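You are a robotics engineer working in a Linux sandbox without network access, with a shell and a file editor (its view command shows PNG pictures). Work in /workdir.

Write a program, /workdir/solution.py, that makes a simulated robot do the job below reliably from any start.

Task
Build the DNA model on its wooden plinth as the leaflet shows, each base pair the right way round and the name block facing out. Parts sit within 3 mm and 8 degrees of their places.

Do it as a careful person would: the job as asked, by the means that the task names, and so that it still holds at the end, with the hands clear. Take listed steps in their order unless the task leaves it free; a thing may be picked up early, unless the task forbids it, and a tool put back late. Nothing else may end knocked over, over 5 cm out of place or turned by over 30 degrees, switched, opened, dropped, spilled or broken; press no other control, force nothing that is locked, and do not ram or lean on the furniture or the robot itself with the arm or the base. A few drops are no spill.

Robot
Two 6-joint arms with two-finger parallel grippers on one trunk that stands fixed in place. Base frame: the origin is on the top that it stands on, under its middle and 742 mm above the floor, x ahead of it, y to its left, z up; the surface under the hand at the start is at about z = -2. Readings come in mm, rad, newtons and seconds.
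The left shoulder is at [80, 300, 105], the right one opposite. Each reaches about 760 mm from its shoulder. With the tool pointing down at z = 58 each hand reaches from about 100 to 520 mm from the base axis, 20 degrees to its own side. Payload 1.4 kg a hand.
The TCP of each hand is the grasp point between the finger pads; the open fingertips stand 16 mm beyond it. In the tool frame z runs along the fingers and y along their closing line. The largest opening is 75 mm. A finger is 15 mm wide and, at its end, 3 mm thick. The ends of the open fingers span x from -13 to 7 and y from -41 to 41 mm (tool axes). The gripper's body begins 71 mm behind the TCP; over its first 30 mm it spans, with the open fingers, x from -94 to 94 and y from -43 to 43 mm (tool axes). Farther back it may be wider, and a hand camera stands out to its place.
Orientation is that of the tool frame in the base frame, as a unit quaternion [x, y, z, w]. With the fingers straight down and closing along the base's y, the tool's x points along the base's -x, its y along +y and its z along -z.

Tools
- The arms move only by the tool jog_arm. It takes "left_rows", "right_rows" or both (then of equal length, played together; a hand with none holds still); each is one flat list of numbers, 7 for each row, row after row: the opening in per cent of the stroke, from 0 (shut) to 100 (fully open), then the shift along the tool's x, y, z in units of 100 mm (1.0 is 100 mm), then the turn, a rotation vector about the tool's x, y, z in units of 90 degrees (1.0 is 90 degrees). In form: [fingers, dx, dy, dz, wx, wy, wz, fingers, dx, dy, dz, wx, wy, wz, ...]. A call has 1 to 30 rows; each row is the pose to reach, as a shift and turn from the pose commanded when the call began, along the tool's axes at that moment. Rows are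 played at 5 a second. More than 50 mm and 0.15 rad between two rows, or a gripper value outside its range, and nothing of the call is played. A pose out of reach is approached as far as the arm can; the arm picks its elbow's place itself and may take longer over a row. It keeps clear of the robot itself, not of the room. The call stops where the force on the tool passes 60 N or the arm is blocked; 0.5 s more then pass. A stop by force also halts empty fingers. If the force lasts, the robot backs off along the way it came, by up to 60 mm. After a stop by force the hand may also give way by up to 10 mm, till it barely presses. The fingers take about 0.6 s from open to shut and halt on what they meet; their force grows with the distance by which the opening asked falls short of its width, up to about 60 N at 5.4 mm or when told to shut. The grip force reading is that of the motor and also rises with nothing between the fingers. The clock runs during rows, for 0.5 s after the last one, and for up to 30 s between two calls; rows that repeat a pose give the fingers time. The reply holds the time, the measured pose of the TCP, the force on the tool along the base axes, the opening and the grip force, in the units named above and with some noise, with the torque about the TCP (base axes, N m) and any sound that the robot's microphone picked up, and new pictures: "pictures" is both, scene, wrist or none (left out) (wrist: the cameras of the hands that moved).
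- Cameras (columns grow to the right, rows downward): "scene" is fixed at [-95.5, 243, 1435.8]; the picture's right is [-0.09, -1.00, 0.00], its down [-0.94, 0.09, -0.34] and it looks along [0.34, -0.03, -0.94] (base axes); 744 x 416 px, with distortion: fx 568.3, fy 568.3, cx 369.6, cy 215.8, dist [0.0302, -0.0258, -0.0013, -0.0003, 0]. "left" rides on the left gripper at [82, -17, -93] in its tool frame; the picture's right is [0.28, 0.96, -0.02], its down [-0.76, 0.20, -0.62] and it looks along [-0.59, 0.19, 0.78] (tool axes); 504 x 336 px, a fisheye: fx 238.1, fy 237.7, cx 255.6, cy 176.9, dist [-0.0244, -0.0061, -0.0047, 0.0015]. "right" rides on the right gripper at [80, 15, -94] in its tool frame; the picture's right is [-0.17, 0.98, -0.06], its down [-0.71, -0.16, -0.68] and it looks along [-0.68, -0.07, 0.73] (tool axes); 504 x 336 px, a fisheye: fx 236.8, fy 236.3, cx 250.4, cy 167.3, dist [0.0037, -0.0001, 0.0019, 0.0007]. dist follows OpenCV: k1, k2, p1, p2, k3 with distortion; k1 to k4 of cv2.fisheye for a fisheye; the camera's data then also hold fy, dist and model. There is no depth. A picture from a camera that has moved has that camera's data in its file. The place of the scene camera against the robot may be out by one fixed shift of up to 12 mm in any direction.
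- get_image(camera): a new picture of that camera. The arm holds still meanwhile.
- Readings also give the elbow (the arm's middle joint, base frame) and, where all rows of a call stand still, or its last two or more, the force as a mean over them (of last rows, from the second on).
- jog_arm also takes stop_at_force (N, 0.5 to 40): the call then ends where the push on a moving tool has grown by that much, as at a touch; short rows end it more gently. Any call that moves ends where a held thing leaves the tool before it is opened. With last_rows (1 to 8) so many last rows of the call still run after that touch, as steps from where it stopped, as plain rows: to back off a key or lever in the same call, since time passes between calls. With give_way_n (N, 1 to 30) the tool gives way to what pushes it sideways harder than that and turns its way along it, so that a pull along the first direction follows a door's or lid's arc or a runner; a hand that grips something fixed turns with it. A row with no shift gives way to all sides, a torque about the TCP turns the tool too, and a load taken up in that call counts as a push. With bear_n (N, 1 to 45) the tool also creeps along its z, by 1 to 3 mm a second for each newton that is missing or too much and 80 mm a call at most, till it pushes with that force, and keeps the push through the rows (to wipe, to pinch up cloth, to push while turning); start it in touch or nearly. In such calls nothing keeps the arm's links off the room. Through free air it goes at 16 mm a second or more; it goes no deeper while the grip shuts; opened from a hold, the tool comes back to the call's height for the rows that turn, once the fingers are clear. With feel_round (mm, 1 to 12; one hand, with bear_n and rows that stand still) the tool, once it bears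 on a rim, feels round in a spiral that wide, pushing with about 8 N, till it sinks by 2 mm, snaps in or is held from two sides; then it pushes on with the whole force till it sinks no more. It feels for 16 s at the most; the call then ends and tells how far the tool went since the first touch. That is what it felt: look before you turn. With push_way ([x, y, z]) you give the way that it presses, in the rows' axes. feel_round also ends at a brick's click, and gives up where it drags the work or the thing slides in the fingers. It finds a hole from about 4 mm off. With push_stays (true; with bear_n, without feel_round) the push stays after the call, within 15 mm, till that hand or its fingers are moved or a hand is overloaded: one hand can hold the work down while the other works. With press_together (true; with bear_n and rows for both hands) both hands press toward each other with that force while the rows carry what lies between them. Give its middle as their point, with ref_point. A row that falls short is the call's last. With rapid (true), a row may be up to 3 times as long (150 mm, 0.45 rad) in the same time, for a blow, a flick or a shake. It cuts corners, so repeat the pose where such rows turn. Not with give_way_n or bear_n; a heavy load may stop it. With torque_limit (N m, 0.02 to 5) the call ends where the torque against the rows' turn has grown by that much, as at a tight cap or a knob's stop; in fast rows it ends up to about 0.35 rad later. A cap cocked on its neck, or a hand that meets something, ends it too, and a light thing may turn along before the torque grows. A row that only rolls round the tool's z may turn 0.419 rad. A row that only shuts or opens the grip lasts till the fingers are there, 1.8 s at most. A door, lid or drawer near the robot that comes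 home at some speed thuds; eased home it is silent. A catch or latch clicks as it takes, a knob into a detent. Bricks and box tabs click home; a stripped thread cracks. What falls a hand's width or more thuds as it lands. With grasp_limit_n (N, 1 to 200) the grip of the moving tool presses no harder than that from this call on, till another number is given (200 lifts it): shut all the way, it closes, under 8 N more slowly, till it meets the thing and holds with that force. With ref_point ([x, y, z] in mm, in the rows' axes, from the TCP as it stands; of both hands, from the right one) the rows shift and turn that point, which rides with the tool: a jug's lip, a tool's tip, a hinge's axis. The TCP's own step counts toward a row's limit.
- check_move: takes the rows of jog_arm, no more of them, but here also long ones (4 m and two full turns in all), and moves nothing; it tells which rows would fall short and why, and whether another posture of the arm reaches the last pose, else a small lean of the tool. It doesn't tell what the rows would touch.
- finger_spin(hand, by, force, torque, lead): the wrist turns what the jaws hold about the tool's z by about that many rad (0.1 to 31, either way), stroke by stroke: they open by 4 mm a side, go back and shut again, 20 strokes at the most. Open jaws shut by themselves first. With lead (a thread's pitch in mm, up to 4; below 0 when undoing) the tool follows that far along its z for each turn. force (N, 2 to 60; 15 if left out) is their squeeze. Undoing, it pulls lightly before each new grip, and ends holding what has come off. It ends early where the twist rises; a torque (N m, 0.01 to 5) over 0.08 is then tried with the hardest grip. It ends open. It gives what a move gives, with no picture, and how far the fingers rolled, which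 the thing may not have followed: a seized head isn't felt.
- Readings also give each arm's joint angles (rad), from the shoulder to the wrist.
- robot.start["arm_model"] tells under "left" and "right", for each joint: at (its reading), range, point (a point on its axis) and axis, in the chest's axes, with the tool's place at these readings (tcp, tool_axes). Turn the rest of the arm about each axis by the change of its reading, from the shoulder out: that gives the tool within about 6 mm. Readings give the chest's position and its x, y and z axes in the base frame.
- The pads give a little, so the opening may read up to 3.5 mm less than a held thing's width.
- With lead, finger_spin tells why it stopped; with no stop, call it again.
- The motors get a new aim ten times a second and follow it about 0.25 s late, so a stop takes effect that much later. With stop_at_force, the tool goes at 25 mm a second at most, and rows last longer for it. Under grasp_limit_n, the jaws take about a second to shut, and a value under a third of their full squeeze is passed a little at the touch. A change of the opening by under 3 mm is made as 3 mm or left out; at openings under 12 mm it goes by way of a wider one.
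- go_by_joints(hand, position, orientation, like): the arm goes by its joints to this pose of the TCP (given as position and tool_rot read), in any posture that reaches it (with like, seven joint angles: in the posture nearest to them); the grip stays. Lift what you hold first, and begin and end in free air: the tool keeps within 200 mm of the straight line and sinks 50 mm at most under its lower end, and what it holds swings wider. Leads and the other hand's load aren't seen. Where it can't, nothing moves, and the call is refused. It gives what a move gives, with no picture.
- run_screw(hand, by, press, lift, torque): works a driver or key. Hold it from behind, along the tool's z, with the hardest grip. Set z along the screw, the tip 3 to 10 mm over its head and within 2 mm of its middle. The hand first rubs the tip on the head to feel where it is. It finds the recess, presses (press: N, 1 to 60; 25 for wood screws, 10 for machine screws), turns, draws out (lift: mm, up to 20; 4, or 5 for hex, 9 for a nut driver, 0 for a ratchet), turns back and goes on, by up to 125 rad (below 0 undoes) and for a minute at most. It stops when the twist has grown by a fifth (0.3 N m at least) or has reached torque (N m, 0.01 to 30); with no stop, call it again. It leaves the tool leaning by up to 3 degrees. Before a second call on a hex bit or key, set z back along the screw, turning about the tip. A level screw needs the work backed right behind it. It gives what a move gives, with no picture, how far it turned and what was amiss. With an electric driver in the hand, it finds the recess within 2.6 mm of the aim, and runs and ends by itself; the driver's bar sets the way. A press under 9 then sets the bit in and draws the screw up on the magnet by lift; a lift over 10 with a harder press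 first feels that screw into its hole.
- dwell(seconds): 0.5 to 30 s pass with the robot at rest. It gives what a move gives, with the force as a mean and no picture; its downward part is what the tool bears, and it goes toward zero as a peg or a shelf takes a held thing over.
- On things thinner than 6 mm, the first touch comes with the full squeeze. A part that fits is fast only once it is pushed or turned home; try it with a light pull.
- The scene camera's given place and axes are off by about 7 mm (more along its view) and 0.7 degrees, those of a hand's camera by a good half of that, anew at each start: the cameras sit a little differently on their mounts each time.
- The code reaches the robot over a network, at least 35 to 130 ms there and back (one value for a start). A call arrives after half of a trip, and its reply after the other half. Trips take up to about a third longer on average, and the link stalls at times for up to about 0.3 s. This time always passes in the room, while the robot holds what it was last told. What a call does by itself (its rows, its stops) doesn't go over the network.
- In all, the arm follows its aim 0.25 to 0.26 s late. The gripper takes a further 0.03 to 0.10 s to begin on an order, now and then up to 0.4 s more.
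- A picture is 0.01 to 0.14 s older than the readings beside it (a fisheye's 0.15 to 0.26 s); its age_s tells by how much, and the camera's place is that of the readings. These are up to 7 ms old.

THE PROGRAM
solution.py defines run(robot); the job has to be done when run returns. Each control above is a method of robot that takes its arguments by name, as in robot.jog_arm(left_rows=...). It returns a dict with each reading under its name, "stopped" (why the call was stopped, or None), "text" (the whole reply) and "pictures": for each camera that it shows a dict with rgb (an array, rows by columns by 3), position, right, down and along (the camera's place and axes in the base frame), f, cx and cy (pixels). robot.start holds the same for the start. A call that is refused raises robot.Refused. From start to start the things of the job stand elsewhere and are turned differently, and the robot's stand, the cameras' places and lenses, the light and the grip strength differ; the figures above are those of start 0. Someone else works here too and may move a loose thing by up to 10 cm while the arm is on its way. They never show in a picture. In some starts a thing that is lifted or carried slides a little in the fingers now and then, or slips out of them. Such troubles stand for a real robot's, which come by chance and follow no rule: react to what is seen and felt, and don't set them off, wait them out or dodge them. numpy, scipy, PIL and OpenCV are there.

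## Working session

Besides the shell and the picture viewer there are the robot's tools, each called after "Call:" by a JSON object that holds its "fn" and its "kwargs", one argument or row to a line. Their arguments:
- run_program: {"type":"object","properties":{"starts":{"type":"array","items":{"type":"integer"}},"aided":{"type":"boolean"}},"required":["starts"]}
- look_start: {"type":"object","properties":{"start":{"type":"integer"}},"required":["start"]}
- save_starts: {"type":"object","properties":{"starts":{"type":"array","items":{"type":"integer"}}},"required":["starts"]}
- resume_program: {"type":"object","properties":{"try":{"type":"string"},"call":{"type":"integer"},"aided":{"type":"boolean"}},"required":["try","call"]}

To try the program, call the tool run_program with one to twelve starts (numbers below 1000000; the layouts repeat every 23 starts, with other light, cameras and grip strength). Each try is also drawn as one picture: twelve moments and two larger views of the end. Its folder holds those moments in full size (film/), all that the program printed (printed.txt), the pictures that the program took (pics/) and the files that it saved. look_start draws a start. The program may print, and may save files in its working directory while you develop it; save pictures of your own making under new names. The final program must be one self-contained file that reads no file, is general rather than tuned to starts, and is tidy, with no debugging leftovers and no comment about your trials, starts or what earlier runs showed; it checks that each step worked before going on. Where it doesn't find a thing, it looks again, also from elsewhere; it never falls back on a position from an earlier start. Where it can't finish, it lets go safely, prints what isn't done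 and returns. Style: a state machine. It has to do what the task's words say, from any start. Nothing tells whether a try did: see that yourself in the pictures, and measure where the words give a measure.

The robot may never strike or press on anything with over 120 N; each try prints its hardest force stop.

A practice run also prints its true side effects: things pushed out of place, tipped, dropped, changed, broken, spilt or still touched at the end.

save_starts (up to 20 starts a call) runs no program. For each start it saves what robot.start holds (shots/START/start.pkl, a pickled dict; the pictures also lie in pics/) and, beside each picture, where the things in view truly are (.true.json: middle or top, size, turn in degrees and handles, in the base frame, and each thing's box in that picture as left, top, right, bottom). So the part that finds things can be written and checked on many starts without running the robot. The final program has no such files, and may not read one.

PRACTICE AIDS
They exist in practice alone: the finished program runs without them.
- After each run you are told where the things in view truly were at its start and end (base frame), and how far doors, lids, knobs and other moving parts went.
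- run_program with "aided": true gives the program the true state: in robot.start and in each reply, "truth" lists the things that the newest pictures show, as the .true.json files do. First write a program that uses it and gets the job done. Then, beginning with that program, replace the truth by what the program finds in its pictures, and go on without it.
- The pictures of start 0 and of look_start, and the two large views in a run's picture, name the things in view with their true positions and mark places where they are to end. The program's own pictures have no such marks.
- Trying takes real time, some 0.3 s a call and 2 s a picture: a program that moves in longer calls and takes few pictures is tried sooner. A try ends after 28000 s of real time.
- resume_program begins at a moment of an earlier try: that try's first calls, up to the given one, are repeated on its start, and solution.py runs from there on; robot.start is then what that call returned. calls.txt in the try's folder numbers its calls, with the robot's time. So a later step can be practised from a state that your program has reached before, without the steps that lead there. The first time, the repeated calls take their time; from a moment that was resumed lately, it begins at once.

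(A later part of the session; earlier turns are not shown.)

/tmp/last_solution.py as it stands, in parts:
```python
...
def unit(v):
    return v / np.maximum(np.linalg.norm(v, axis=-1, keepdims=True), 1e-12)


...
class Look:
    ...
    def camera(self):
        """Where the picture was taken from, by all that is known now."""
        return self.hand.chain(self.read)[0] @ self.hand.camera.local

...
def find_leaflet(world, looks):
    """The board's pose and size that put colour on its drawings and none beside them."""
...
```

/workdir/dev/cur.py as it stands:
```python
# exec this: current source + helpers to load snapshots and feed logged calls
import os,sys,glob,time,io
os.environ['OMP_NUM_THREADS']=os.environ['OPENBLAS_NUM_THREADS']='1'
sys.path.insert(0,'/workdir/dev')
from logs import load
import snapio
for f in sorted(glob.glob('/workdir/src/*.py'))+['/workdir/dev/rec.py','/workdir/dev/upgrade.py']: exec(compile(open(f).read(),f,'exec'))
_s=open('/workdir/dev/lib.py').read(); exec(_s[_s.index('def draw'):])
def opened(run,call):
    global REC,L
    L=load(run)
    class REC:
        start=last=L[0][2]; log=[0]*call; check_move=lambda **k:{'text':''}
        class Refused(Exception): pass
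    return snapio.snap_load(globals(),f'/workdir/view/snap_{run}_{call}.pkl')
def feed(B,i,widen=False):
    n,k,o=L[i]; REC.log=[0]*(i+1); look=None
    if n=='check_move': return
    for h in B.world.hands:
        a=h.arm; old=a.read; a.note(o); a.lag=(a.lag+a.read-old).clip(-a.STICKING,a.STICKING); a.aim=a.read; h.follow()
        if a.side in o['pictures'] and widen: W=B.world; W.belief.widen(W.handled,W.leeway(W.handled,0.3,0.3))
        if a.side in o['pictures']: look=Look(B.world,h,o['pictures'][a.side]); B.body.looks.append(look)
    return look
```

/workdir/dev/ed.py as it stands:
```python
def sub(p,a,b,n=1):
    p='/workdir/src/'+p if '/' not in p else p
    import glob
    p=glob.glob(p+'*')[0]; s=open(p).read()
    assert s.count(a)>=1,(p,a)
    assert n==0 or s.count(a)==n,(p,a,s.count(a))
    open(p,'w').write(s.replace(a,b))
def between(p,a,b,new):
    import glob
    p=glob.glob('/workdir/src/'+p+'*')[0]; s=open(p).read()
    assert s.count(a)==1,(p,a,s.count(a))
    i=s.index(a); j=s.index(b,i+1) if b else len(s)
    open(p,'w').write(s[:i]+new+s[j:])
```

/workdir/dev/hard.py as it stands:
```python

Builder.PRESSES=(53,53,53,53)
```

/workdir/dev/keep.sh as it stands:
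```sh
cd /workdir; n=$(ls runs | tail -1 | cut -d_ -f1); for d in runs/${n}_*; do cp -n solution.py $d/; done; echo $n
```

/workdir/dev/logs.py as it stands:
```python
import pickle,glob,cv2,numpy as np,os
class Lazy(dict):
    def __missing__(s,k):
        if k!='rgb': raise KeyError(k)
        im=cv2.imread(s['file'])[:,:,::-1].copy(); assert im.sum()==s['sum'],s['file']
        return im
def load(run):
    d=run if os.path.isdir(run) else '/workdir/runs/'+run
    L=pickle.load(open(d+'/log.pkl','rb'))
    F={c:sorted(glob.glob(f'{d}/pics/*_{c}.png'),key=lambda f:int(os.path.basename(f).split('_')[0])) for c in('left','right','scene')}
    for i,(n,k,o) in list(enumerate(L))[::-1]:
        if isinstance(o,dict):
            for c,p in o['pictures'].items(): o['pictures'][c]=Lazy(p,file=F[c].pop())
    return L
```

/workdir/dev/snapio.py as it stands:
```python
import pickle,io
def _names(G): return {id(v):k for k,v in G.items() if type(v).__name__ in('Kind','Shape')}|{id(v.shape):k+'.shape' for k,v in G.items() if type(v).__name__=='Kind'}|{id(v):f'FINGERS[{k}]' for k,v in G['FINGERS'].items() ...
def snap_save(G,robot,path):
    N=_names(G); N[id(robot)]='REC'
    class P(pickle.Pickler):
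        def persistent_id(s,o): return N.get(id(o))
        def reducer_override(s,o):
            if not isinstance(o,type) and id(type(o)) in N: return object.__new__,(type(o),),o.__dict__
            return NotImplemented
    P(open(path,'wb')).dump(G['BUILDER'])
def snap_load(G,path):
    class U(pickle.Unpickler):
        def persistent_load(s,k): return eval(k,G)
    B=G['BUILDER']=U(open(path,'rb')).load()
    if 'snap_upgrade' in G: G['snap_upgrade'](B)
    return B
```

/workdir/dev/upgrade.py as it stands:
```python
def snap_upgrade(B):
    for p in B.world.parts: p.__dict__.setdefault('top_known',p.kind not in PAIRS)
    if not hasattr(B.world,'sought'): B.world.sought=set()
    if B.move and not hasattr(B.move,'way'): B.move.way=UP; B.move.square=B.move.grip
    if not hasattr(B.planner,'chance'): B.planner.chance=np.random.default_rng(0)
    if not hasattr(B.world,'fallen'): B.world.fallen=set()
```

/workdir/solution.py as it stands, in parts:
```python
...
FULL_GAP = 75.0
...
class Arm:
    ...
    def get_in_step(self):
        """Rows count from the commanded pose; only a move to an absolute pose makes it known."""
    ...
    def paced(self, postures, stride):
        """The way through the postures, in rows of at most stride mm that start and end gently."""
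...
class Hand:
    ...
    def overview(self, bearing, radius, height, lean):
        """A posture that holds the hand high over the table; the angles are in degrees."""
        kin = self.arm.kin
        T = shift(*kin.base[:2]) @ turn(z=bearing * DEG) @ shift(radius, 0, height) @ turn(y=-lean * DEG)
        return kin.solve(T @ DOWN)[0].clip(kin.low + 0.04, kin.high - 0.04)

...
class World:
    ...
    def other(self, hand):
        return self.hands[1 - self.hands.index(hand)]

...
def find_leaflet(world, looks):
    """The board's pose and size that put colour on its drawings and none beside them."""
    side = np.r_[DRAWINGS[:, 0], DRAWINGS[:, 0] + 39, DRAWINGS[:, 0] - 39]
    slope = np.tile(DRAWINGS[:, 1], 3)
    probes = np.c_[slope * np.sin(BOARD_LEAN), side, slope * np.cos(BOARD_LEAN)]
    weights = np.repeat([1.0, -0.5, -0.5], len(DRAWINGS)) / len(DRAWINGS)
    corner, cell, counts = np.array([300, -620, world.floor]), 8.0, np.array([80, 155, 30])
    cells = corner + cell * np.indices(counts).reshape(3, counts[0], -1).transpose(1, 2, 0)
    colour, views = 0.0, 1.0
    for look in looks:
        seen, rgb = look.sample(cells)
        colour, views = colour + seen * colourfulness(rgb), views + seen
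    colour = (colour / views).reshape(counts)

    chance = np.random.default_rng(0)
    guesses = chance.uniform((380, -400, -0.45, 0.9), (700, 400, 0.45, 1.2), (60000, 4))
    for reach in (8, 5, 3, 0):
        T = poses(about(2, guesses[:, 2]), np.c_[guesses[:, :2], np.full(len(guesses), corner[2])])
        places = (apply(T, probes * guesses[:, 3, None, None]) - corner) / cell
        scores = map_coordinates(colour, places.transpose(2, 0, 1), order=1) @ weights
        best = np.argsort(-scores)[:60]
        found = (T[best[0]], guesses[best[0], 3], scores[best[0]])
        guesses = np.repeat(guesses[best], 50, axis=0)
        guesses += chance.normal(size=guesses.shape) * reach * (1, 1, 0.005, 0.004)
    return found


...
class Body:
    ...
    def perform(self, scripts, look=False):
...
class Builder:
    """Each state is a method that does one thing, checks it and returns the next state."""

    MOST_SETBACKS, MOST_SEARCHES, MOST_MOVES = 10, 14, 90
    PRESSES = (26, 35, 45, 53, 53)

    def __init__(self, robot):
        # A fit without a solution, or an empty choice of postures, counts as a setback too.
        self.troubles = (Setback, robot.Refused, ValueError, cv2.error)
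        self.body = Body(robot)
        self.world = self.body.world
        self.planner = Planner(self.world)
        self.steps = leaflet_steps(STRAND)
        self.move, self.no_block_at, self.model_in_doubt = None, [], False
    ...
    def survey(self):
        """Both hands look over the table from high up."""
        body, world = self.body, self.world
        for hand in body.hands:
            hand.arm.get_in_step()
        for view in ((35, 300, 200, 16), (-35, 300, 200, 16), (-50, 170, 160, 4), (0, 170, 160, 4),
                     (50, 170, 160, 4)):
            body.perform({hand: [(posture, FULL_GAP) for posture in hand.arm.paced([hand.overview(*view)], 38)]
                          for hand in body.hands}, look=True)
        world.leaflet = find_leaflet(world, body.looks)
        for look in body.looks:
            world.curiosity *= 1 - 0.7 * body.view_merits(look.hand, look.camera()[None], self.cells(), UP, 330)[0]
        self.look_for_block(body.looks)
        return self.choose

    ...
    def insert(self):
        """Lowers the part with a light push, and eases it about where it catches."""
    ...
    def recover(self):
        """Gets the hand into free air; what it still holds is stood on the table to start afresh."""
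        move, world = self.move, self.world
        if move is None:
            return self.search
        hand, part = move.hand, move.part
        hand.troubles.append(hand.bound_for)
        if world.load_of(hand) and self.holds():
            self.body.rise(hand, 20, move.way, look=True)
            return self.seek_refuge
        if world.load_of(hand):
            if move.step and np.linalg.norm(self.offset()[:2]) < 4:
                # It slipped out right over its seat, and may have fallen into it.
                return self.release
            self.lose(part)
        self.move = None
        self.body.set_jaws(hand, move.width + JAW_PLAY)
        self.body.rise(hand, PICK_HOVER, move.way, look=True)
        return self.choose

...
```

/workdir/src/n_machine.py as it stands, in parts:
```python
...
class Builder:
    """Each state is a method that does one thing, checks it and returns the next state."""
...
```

Call:
{"fn": "run_program", "kwargs": {
  "starts": [117,118,119,120,121,122],
  "aided": true
}}

```text
start 117: the program ran to its end; ended at 722 s after 340 calls; force stops 0; side effects: none; picture: runs/030_start117/film.png
truly, at the start (base frame, mm): model plinth middle [298.0, -190.0, 19.0], turned -49.0 degrees; name block middle [578.0, -510.0, 3.0], turned 12.0 degrees; backbone rung middle [345.0, -34.0, 6.0], turned 23.0 degrees; green and red base pair middle [186.0, -452.0, -3.0], turned -25.0 degrees; backbone rung middle [329.0, 70.0, 6.0], turned -6.0 degrees; green and red base pair middle [331.0, -444.0, -3.0], turned 177.0 degrees; backbone rung middle [253.0, 162.0, 6.0], turned -1.0 degrees; yellow and blue base pair middle [451.0, -491.0, -3.0], turned 0.0 degrees; backbone rung middle [263.0, 328.0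, 6.0], turned -67.0 degrees; yellow and blue base pair middle [487.0, -289.0, -3.0], turned -15.0 degrees; backbone rung middle [534.0, -210.0, 6.0], turned -94.0 degrees; yellow and blue base pair middle [331.0, -378.0, -3.0], turned -173.0 degrees; backbone rung middle [455.0, -46.0, 6.0], turned -92.0 degrees; green and red base pair middle [439.0, -413.0, -3.0], turned 10.0 degrees; backbone rung middle [587.0, 99.0, 6.0], turned -30.0 degrees; green and red base pair middle [483.0, -363.0, -3.0], turned -12.0 degrees
truly, at the end (base frame, mm): model plinth middle [298.0, -190.0, 19.0], turned -49.0 degrees; name block middle [260.0, -223.0, 23.0], turned -50.0 degrees; backbone rung middle [298.0, -190.0, 50.0], turned -69.0 degrees; green and red base pair middle [299.0, -190.0, 142.0], turned -70.0 degrees; backbone rung middle [298.0, -190.0, 68.0], turned -33.0 degrees; green and red base pair middle [299.0, -190.0, 70.0], turned 147.0 degrees; backbone rung middle [299.0, -190.0, 140.0], turned -70.0 degrees; yellow and blue base pair middle [299.0, -190.0, 196.0], turned 38.0 degrees; backbone rung middle [299.0, -190.0, 194.0], turned -142.0 degrees; yellow and blue base pair middle [298.0, -191.0, 88.0], turned 2.0 degrees; backbone rung middle [298.0, -190.0, 104.0], turned -142.0 degrees; yellow and blue base pair middle [299.0, -190.0, 124.0], turned -106.0 degrees; backbone rung middle [298.0, -191.0, 86.0], turned -178.0 degrees; green and red base pair middle [299.0, -191.0, 160.0], turned 146.0 degrees; backbone rung middle [299.0, -191.0, 158.0], turned -34.0 degrees; green and red base pair middle [299.0, -191.0, 178.0], turned -178.0 degrees
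22 moves 0 setbacks; The model is built.

start 118: the program ran to its end; ended at 728 s after 342 calls; force stops 0; side effects: none; picture: runs/030_start118/film.png
truly, at the start (base frame, mm): model plinth middle [358.0, -193.0, 17.0], turned -90.0 degrees; name block middle [619.0, -547.0, 1.0], turned 108.0 degrees; backbone rung middle [156.0, -76.0, 4.0], turned 74.0 degrees; green and red base pair middle [238.0, -350.0, -4.0], turned -165.0 degrees; backbone rung middle [424.0, 299.0, 4.0], turned -150.0 degrees; green and red base pair middle [449.0, -500.0, -4.0], turned -166.0 degrees; backbone rung middle [217.0, 68.0, 4.0], turned 180.0 degrees; yellow and blue base pair middle [295.0, -580.0, -4.0], turned -153.0 degrees; backbone rung middle [158.0, 192.0, 4.0], turned 62.0 degrees; yellow and blue base pair middle [460.0, -342.0, -4.0], turned 34.0 degrees; backbone rung middle [485.0, -216.0, 4.0], turned -70.0 degrees; yellow and blue base pair middle [472.0, -427.0, -4.0], turned -159.0 degrees; backbone rung middle [435.0, -44.0, 4.0], turned 67.0 degrees; green and red base pair middle [253.0, -401.0, -4.0], turned -3.0 degrees; backbone rung middle [563.0, 111.0, 4.0], turned 7.0 degrees; green and red base pair middle [373.0, -381.0, -4.0], turned -7.0 degrees
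truly, at the end (base frame, mm): model plinth middle [359.0, -193.0, 17.0], turned -90.0 degrees; name block middle [307.0, -193.0, 21.0], turned -90.0 degrees; backbone rung middle [359.0, -193.0, 84.0], turned -37.0 degrees; green and red base pair middle [359.0, -193.0, 49.0], turned -110.0 degrees; backbone rung middle [359.0, -192.0, 192.0], turned -1.0 degrees; green and red base pair middle [359.0, -193.0, 175.0], turned 143.0 degrees; backbone rung middle [358.0, -193.0, 102.0], turned 179.0 degrees; yellow and blue base pair middle [359.0, -192.0, 193.0], turned -1.0 degrees; backbone rung middle [358.0, -193.0, 138.0], turned 70.0 degrees; yellow and blue base pair middle [359.0, -193.0, 85.0], turned -38.0 degrees; backbone rung middle [359.0, -193.0, 48.0], turned -110.0 degrees; yellow and blue base pair middle [358.0, -193.0, 121.0], turned -146.0 degrees; backbone rung middle [359.0, -193.0, 66.0], turned 106.0 degrees; green and red base pair middle [358.0, -193.0, 157.0], turned 107.0 degrees; backbone rung middle [358.0, -193.0, 156.0], turned -73.0 degrees; green and red base pair middle [359.0, -193.0, 67.0], turned 106.0 degrees
22 moves 0 setbacks; The model is built.

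start 119: the program ran to its end; ended at 773 s after 358 calls; force stops 0; side effects: none; picture: runs/030_start119/film.png
truly, at the start (base frame, mm): model plinth middle [335.0, -136.0, 17.0], turned 91.0 degrees; name block middle [468.0, -459.0, 1.0], turned 0.0 degrees; backbone rung middle [247.0, 38.0, 4.0], turned 24.0 degrees; green and red base pair middle [459.0, -209.0, -4.0], turned -23.0 degrees; backbone rung middle [486.0, -117.0, 4.0], turned 101.0 degrees; green and red base pair middle [434.0, -333.0, -4.0], turned -160.0 degrees; backbone rung middle [325.0, 207.0, 4.0], turned 19.0 degrees; yellow and blue base pair middle [318.0, -460.0, -4.0], turned -180.0 degrees; backbone rung middle [258.0, 312.0, 4.0], turned -100.0 degrees; yellow and blue base pair middle [272.0, -294.0, -4.0], turned 5.0 degrees; backbone rung middle [139.0, 90.0, 4.0], turned 175.0 degrees; yellow and blue base pair middle [394.0, -293.0, -4.0], turned 12.0 degrees; backbone rung middle [551.0, 102.0, 4.0], turned -175.0 degrees; green and red base pair middle [226.0, -251.0, -4.0], turned -180.0 degrees; backbone rung middle [520.0, 191.0, 4.0], turned -177.0 degrees; green and red base pair middle [320.0, -400.0, -4.0], turned 173.0 degrees
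truly, at the end (base frame, mm): model plinth middle [335.0, -136.0, 17.0], turned 91.0 degrees; name block middle [386.0, -135.0, 21.0], turned 91.0 degrees; backbone rung middle [335.0, -136.0, 48.0], turned 71.0 degrees; green and red base pair middle [336.0, -136.0, 49.0], turned 71.0 degrees; backbone rung middle [335.0, -136.0, 65.0], turned 108.0 degrees; green and red base pair middle [336.0, -137.0, 137.0], turned 71.0 degrees; backbone rung middle [336.0, -137.0, 118.0], turned 35.0 degrees; yellow and blue base pair middle [336.0, -137.0, 102.0], turned 180.0 degrees; backbone rung middle [336.0, -137.0, 171.0], turned 143.0 degrees; yellow and blue base pair middle [336.0, -137.0, 120.0], turned 36.0 degrees; backbone rung middle [335.0, -136.0, 83.0], turned 144.0 degrees; yellow and blue base pair middle [336.0, -137.0, 84.0], turned 144.0 degrees; backbone rung middle [336.0, -137.0, 136.0], turned 71.0 degrees; green and red base pair middle [336.0, -137.0, 173.0], turned -37.0 degrees; backbone rung middle [336.0, -137.0, 154.0], turned 107.0 degrees; green and red base pair middle [336.0, -137.0, 155.0], turned -73.0 degrees
23 moves 0 setbacks; The model is built.

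start 120: the program ran to its end; ended at 834 s after 389 calls; force stops 0; side effects: none; picture: runs/030_start120/film.png
truly, at the start (base frame, mm): model plinth middle [222.0, -231.0, 19.0], turned -94.0 degrees; name block middle [320.0, -634.0, 3.0], turned -146.0 degrees; backbone rung middle [333.0, -90.0, 6.0], turned 179.0 degrees; green and red base pair middle [218.0, -478.0, -2.0], turned 4.0 degrees; backbone rung middle [133.0, 183.0, 6.0], turned 61.0 degrees; green and red base pair middle [399.0, -439.0, -2.0], turned 175.0 degrees; backbone rung middle [224.0, 80.0, 6.0], turned 0.0 degrees; yellow and blue base pair middle [204.0, -339.0, -2.0], turned -21.0 degrees; backbone rung middle [54.0, -166.0, 6.0], turned -5.0 degrees; yellow and blue base pair middle [374.0, -494.0, -2.0], turned -45.0 degrees; backbone rung middle [424.0, -230.0, 6.0], turned 154.0 degrees; yellow and blue base pair middle [325.0, -344.0, -2.0], turned 159.0 degrees; backbone rung middle [507.0, -46.0, 6.0], turned -24.0 degrees; green and red base pair middle [433.0, -326.0, -2.0], turned 4.0 degrees; backbone rung middle [497.0, 115.0, 6.0], turned -23.0 degrees; green and red base pair middle [342.0, -396.0, -2.0], turned -7.0 degrees
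truly, at the end (base frame, mm): model plinth middle [222.0, -231.0, 19.0], turned -94.0 degrees; name block middle [172.0, -228.0, 23.0], turned -93.0 degrees; backbone rung middle [222.0, -231.0, 50.0], turned -114.0 degrees; green and red base pair middle [222.0, -231.0, 174.0], turned 138.0 degrees; backbone rung middle [222.0, -231.0, 138.0], turned -114.0 degrees; green and red base pair middle [222.0, -231.0, 51.0], turned -114.0 degrees; backbone rung middle [222.0, -231.0, 85.0], turned -41.0 degrees; yellow and blue base pair middle [223.0, -231.0, 121.0], turned -150.0 degrees; backbone rung middle [223.0, -231.0, 191.0], turned 175.0 degrees; yellow and blue base pair middle [222.0, -231.0, 104.0], turned -6.0 degrees; backbone rung middle [222.0, -231.0, 67.0], turned 102.0 degrees; yellow and blue base pair middle [222.0, -231.0, 86.0], turned -41.0 degrees; backbone rung middle [222.0, -231.0, 120.0], turned -150.0 degrees; green and red base pair middle [223.0, -231.0, 157.0], turned 102.0 degrees; backbone rung middle [222.0, -231.0, 155.0], turned -77.0 degrees; green and red base pair middle [222.0, -231.0, 69.0], turned 102.0 degrees
30 moves 0 setbacks; The model is built.

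start 121: the program ran to its end; ended at 790 s after 368 calls; force stops 0; side effects: none; picture: runs/030_start121/film.png
truly, at the start (base frame, mm): model plinth middle [294.0, 204.0, 24.0], turned -96.0 degrees; name block middle [433.0, -141.0, 7.0], turned -2.0 degrees; backbone rung middle [260.0, 353.0, 10.0], turned -4.0 degrees; green and red base pair middle [383.0, -96.0, 1.0], turned 175.0 degrees; backbone rung middle [410.0, 398.0, 10.0], turned -74.0 degrees; green and red base pair middle [479.0, 79.0, 1.0], turned 5.0 degrees; backbone rung middle [217.0, 424.0, 10.0], turned -1.0 degrees; yellow and blue base pair middle [422.0, -38.0, 1.0], turned 1.0 degrees; backbone rung middle [357.0, 521.0, 10.0], turned -160.0 degrees; yellow and blue base pair middle [214.0, -97.0, 1.0], turned -2.0 degrees; backbone rung middle [424.0, 206.0, 10.0], turned -72.0 degrees; yellow and blue base pair middle [199.0, -45.0, 1.0], turned -2.0 degrees; backbone rung middle [532.0, 369.0, 10.0], turned 176.0 degrees; green and red base pair middle [281.0, 73.0, 1.0], turned -4.0 degrees; backbone rung middle [249.0, 668.0, 10.0], turned -48.0 degrees; green and red base pair middle [408.0, 29.0, 1.0], turned 9.0 degrees
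truly, at the end (base frame, mm): model plinth middle [294.0, 204.0, 24.0], turned -96.0 degrees; name block middle [240.0, 210.0, 28.0], turned -96.0 degrees; backbone rung middle [293.0, 204.0, 76.0], turned -80.0 degrees; green and red base pair middle [293.0, 205.0, 172.0], turned 100.0 degrees; backbone rung middle [294.0, 204.0, 113.0], turned 172.0 degrees; green and red base pair middle [293.0, 205.0, 191.0], turned 136.0 degrees; backbone rung middle [294.0, 204.0, 94.0], turned -44.0 degrees; yellow and blue base pair middle [294.0, 204.0, 115.0], turned -8.0 degrees; backbone rung middle [293.0, 204.0, 132.0], turned -152.0 degrees; yellow and blue base pair middle [294.0, 204.0, 96.0], turned -44.0 degrees; backbone rung middle [293.0, 205.0, 57.0], turned -116.0 degrees; yellow and blue base pair middle [293.0, 204.0, 134.0], turned -152.0 degrees; backbone rung middle [293.0, 205.0, 170.0], turned 100.0 degrees; green and red base pair middle [294.0, 205.0, 58.0], turned -116.0 degrees; backbone rung middle [293.0, 204.0, 151.0], turned -116.0 degrees; green and red base pair middle [293.0, 204.0, 153.0], turned -116.0 degrees
25 moves 2 setbacks; The model is built.

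start 122: the program ran to its end; ended at 710 s after 325 calls; force stops 0; side effects: none; picture: runs/030_start122/film.png
truly, at the start (base frame, mm): model plinth middle [311.0, -210.0, 19.0], turned -98.0 degrees; name block middle [444.0, -595.0, 2.0], turned 12.0 degrees; backbone rung middle [265.0, -65.0, 5.0], turned 17.0 degrees; green and red base pair middle [232.0, -492.0, -4.0], turned 8.0 degrees; backbone rung middle [393.0, 21.0, 5.0], turned 94.0 degrees; green and red base pair middle [410.0, -429.0, -4.0], turned 168.0 degrees; backbone rung middle [252.0, 102.0, 5.0], turned 5.0 degrees; yellow and blue base pair middle [256.0, -439.0, -4.0], turned -9.0 degrees; backbone rung middle [161.0, 216.0, 5.0], turned 177.0 degrees; yellow and blue base pair middle [423.0, -340.0, -4.0], turned -19.0 degrees; backbone rung middle [455.0, -235.0, 5.0], turned 118.0 degrees; yellow and blue base pair middle [213.0, -388.0, -4.0], turned 172.0 degrees; backbone rung middle [546.0, 12.0, 5.0], turned -118.0 degrees; green and red base pair middle [414.0, -535.0, -4.0], turned -30.0 degrees; backbone rung middle [347.0, 291.0, 5.0], turned -179.0 degrees; green and red base pair middle [411.0, -381.0, -4.0], turned -17.0 degrees
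truly, at the end (base frame, mm): model plinth middle [311.0, -210.0, 19.0], turned -98.0 degrees; name block middle [258.0, -203.0, 23.0], turned -99.0 degrees; backbone rung middle [311.0, -210.0, 52.0], turned 62.0 degrees; green and red base pair middle [312.0, -211.0, 186.0], turned 134.0 degrees; backbone rung middle [312.0, -210.0, 109.0], turned -10.0 degrees; green and red base pair middle [312.0, -211.0, 148.0], turned -118.0 degrees; backbone rung middle [311.0, -210.0, 90.0], turned -46.0 degrees; yellow and blue base pair middle [312.0, -211.0, 110.0], turned -10.0 degrees; backbone rung middle [312.0, -211.0, 147.0], turned 62.0 degrees; yellow and blue base pair middle [312.0, -210.0, 91.0], turned -46.0 degrees; backbone rung middle [311.0, -210.0, 71.0], turned 98.0 degrees; yellow and blue base pair middle [312.0, -210.0, 129.0], turned -154.0 degrees; backbone rung middle [312.0, -211.0, 185.0], turned 134.0 degrees; green and red base pair middle [312.0, -211.0, 167.0], turned 98.0 degrees; backbone rung middle [312.0, -211.0, 204.0], turned 170.0 degrees; green and red base pair middle [311.0, -210.0, 72.0], turned 98.0 degrees
22 moves 0 setbacks; The model is built.
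```

```bash
cd /workdir && sh dev/keep.sh; grep -H Setback runs/030_*/trace.txt | cut -c1-150; for f in runs/030_*/trace.txt; do grep -A6 "] thumb [0-9]" $f | cut -c1-150 | grep -v built; done; grep -h "ADD plinth" runs/029_*/trace.txt runs/030_*/trace.txt
```

```text
030
runs/030_start121/trace.txt:Setback: the name block is not where it was
runs/030_start121/trace.txt:Setback: the arm was stopped: stopped in row 5 (left hand): the held thing left the tool; the commanded pose is now the me
  [326] thumb 33 -17.36 
  [331] thumb on [ 1.26  0.93 -0.8 ] [-1.5 -0.4  6.4] 
  [333] insert 0.07 F [ 0.4 -0.5  0.1] q 0.87/67 0.73/75
  [338] inspect [85, 11, 25, 4, 36, 5, 26, 7, 31, 7, 30, 20, 37, 17, 52, 30, 48, 36, 67, 103, 52] 
  [329] thumb 38 -14.95 
  [334] thumb on [ 0.27 -0.35 -1.89] [-1.1 -0.4  3.7] 
  [336] insert -0.05 F [ 0.4 -0.1 -0.1] q 0.92/63 0.87/66
  [340] inspect [72, 6, 13, 0, 34, 4, 43, 13, 36, 20, 32, 22, 32, 29, 45, 37, 53, 41, 77, 129, 65] 
  [343] thumb 40 -15.36 
  [348] thumb on [-0.81  0.23 -1.26] [ 1.  -1.3  3.6] 
  [350] insert 0.02 F [ 0.6  0.4 -2. ] q 0.91/68 0.83/82
  [356] inspect [67, 0, 17, 8, 10, 16, 31, 16, 34, 5, 28, 14, 35, 22, 45, 40, 64, 42, 68, 89, 47] 
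  [370] thumb 23 -4.73 
  [377] thumb on [-0.68  0.17 -1.63] [ 2.4 -0.6  4.6] 
  [379] insert 0.02 F [ 0.3 -0.1 -0.1] q 0.95/77 0.94/109
  [387] inspect [55, 16, 23, 10, 30, 19, 49, 45, 54, 37, 62, 33, 36, 18, 65, 37, 28, 34, 65, 68, 14] 
  [353] thumb 33 -17.07 
  [358] thumb on [-1.11  0.53 -1.28] [-0.1  0.5  4. ] 
  [360] insert 0.16 F [-1.3 -0.7 -1.8] q 0.98/65 0.87/75
  [366] inspect [163, 9, 34, 9, 20, 8, 25, 13, 18, 3, 33, 27, 41, 13, 59, 49, 75, 68, 76, 103, 46] 
  [310] thumb 36 -16.75 
  [315] thumb on [ 0.3  -1.36 -2.53] [0.  0.6 3.8] 
  [317] insert -0.09 F [ 0.3  0.5 -1.6] q 0.96/69 0.76/75
  [323] inspect [177, 41, 34, 20, 28, 15, 27, 30, 35, 16, 38, 19, 51, 21, 43, 34, 41, 31, 63, 66, 51] 
  [47] ADD plinth [356. -69.  -7.] 0.06 
  [52] ADD plinth [356. -65.  -8.] 0.16 
  [15] ADD plinth [246. 244.  -6.] 0.11 
  [297] ADD plinth [ 309. -145.   -8.] 0.05 
  [44] ADD plinth [ 311. -211.   -7.] 0.07 
```

```bash
cd /workdir && cat > /tmp/a.py <<'E'
exec(open('dev/cur.py').read())
import sys
for run in sys.argv[1:]:
    run=os.path.basename(run); L=load(run)
    class REC:
        start=last=L[0][2]; log=[0]
        class Refused(Exception): pass
    B=BUILDER=Builder(REC)
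    for i in range(3,8): feed(B,i)
    T,size,score=find_leaflet(B.world,B.body.looks)
    # without the board: only the views that point away from it
    away=sorted(B.body.looks,key=lambda l:unit(T[:3,3]+(80,0,120)-l.camera()[:3,3])@l.camera()[:3,2])[:3]
    print(run,T[:2,3].round(),round(size,2),'score %.3f'%score,'away %.3f'%find_leaflet(B.world,away)[2],flush=True)
E
(python /tmp/a.py runs/028_* > /tmp/o1 2>&1 & python /tmp/a.py runs/029_* runs/030_* > /tmp/o2 2>&1; wait); cat /tmp/o1 /tmp/o2 | cut -c1-100
```

```text
028_start100 [521.  87.] 1.02 score 0.276 away 0.079
028_start101 [493.  32.] 1.01 score 0.195 away 0.036
028_start102 [ 566. -245.] 0.97 score 0.233 away 0.114
028_start103 [ 539. -337.] 1.14 score 0.306 away 0.077
028_start106 [508. 111.] 1.02 score 0.220 away 0.061
028_start89 [ 532. -231.] 1.21 score 0.289 away 0.072
028_start90 [567. 113.] 1.2 score 0.223 away 0.072
028_start91 [538. 141.] 1.08 score 0.244 away 0.060
028_start93 [491.  95.] 1.09 score 0.250 away 0.071
028_start94 [ 575. -278.] 1.03 score 0.243 away 0.102
028_start96 [ 544. -227.] 1.02 score 0.219 away 0.087
028_start99 [ 531. -329.] 1.08 score 0.296 away 0.107
029_start104 [ 560. -141.] 1.04 score 0.200 away 0.078
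029_start105 [518.  19.] 0.96 score 0.235 away 0.079
029_start107 [530.  18.] 1.16 score 0.260 away 0.067
029_start108 [495.  -1.] 1.02 score 0.217 away 0.059
029_start109 [484. 138.] 1.11 score 0.256 away 0.045
029_start110 [ 565. -245.] 1.12 score 0.223 away 0.104
029_start111 [519. 169.] 1.07 score 0.262 away 0.044
029_start112 [ 539. -235.] 1.21 score 0.287 away 0.111
029_start113 [548. 105.] 1.14 score 0.298 away 0.088
029_start114 [537. 140.] 1.08 score 0.248 away 0.063
029_start115 [526.  -5.] 0.97 score 0.215 away 0.070
029_start116 [511. 105.] 1.15 score 0.226 away 0.061
030_start117 [ 607. -276.] 1.13 score 0.222 away 0.052
030_start118 [ 547. -253.] 1.12 score 0.279 away 0.087
030_start119 [ 546. -228.] 1.02 score 0.259 away 0.067
030_start120 [ 506. -335.] 1.07 score 0.287 away 0.092
030_start121 [536.  85.] 1.02 score 0.218 away 0.076
030_start122 [ 518. -319.] 0.97 score 0.285 away 0.074
```

```bash
cd /workdir && python - <<'E'
import sys; sys.path.insert(0,'dev')
from ed import *
between('n_','''        """Both hands look over the table from high up."""''','''        for look in body.looks:
            world.curiosity''','''        """Both hands look over the table from high up, and from other bearings while the leaflet does not show."""
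        body, world = self.body, self.world
        for hand in body.hands:
            hand.arm.get_in_step()
        for width in (1.0, 0.6, 0.3):
            for bearing, *view in self.SWEEP:
                ways = {hand: hand.arm.paced([hand.overview(width * bearing, *view)], 38) for hand in body.hands}
                body.perform({hand: [(posture, FULL_GAP) for posture in ways[hand]] for hand in ways}, look=True)
            *world.leaflet, score = find_leaflet(world, body.looks)
            if score > 0.14:
                break
''')
sub('n_','''    PRESSES = (26, 35, 45, 53, 53)
''','''    # The first views of the table: each hand's bearing, radius, height and lean.
    SWEEP = ((35, 300, 200, 16), (-35, 300, 200, 16), (-50, 170, 160, 4), (0, 170, 160, 4), (50, 170, 160, 4))
    # The forces, in N, that are tried on the cap one after the other.
    PRESSES = (26, 35, 45, 53, 53)
''')
sub('n_','''        if move is None:
            return self.search
''','''        if move is None:
            return self.search if world.leaflet else self.survey
''')
sub('j_','''"""The board's pose and size that put colour on its drawings and none beside them."""''','''"""The board's pose and size that put colour on its drawings and none beside them, and how well they do."""''')
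E
python dev/final.py; grep -n -i -E "trial|start [0-9]|earlier|debug|todo|verbose|truth|pickle|open\(" solution.py | cut -c1-150; grep -n "print(" solution.py
```

```text
undefined set()
2764 lines; long: [] trailing: [] blank3: 0
1039:        self.cells = cells[self.is_open(cells)]
1096:    def is_open(self, places):
1329:                        and borne and self.world.is_open([place])[0]):
1521:             else world.is_open(cells[..., :2].reshape(-1, 2)).reshape(best.shape))
1746:        for trial in range(700):
1747:            if safe and trial >= 90:
1750:            if trial < 30 or (trial % 2 and not safe):
1848:    A trial is a row of numbers from -1 to 1: the place on the handle (3), the skew (3), the turn
1860:    def unfold(self, trials):
1861:        """The trials' grips, the same as the pads will square them, and the ways that the hand comes from."""
1862:        points = self.middle + trials[:, :3] * (self.half + 2) * self.across
1863:        skew = Rotation.from_rotvec(trials[:, 3:6] * np.abs(trials[:, 3:6]) * (0.45, 0, 0.3)).as_matrix()
1864:        R = (np.roll(np.eye(3), self.axis - 1, axis=0) @ about(1, 3.5 * trials[:, 6])
1865:             @ about(2, np.pi * (trials[:, 7] > 0)))
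1867:        return grips, squared, unit(UP * (1 + trials[:, 8:]) - (self.part.pose() @ grips)[:, :3, 2])
1869:    def weigh(self, trials):
1872:        grips, squared, ways = self.unfold(trials)
1889:        return trials[some], (costs[some] + toppling + penalty(fouling, *lying - lifted)
1894:        trials, costs = self.weigh(chance.uniform(-1, 1, (3000, 9)))
1896:            best = trials[np.argsort(costs)[:8]]
1898:            trials, costs = self.weigh(np.vstack([best, near.clip(-1, 1)]))
1899:        grip, squared, way = (each[costs.argmin()] for each in self.unfold(trials))
2294:                print("Setback:", trouble)
2411:            print("The %s was not found." % (step.kind if world.plinth else PLINTH).name)
2757:            print("The hands stay where they are:", trouble)
2759:        print("Not done: %s." % "; ".join(faults) if faults else "The model is built.")
```

```bash
cd /workdir && sed -i 's/\btrials\b/samples/g; s/A trial is/A sample is/' src/l_plan.py && sed -i 's/\btrial\b/attempt/g' src/k_room.py && python dev/final.py && cp solution.py /tmp/final_v1.py; python -c "import solution; print(solution.run)"
```

```text
undefined set()
2764 lines; long: [] trailing: [] blank3: 0
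<function run at 0x7f296910c360>
```

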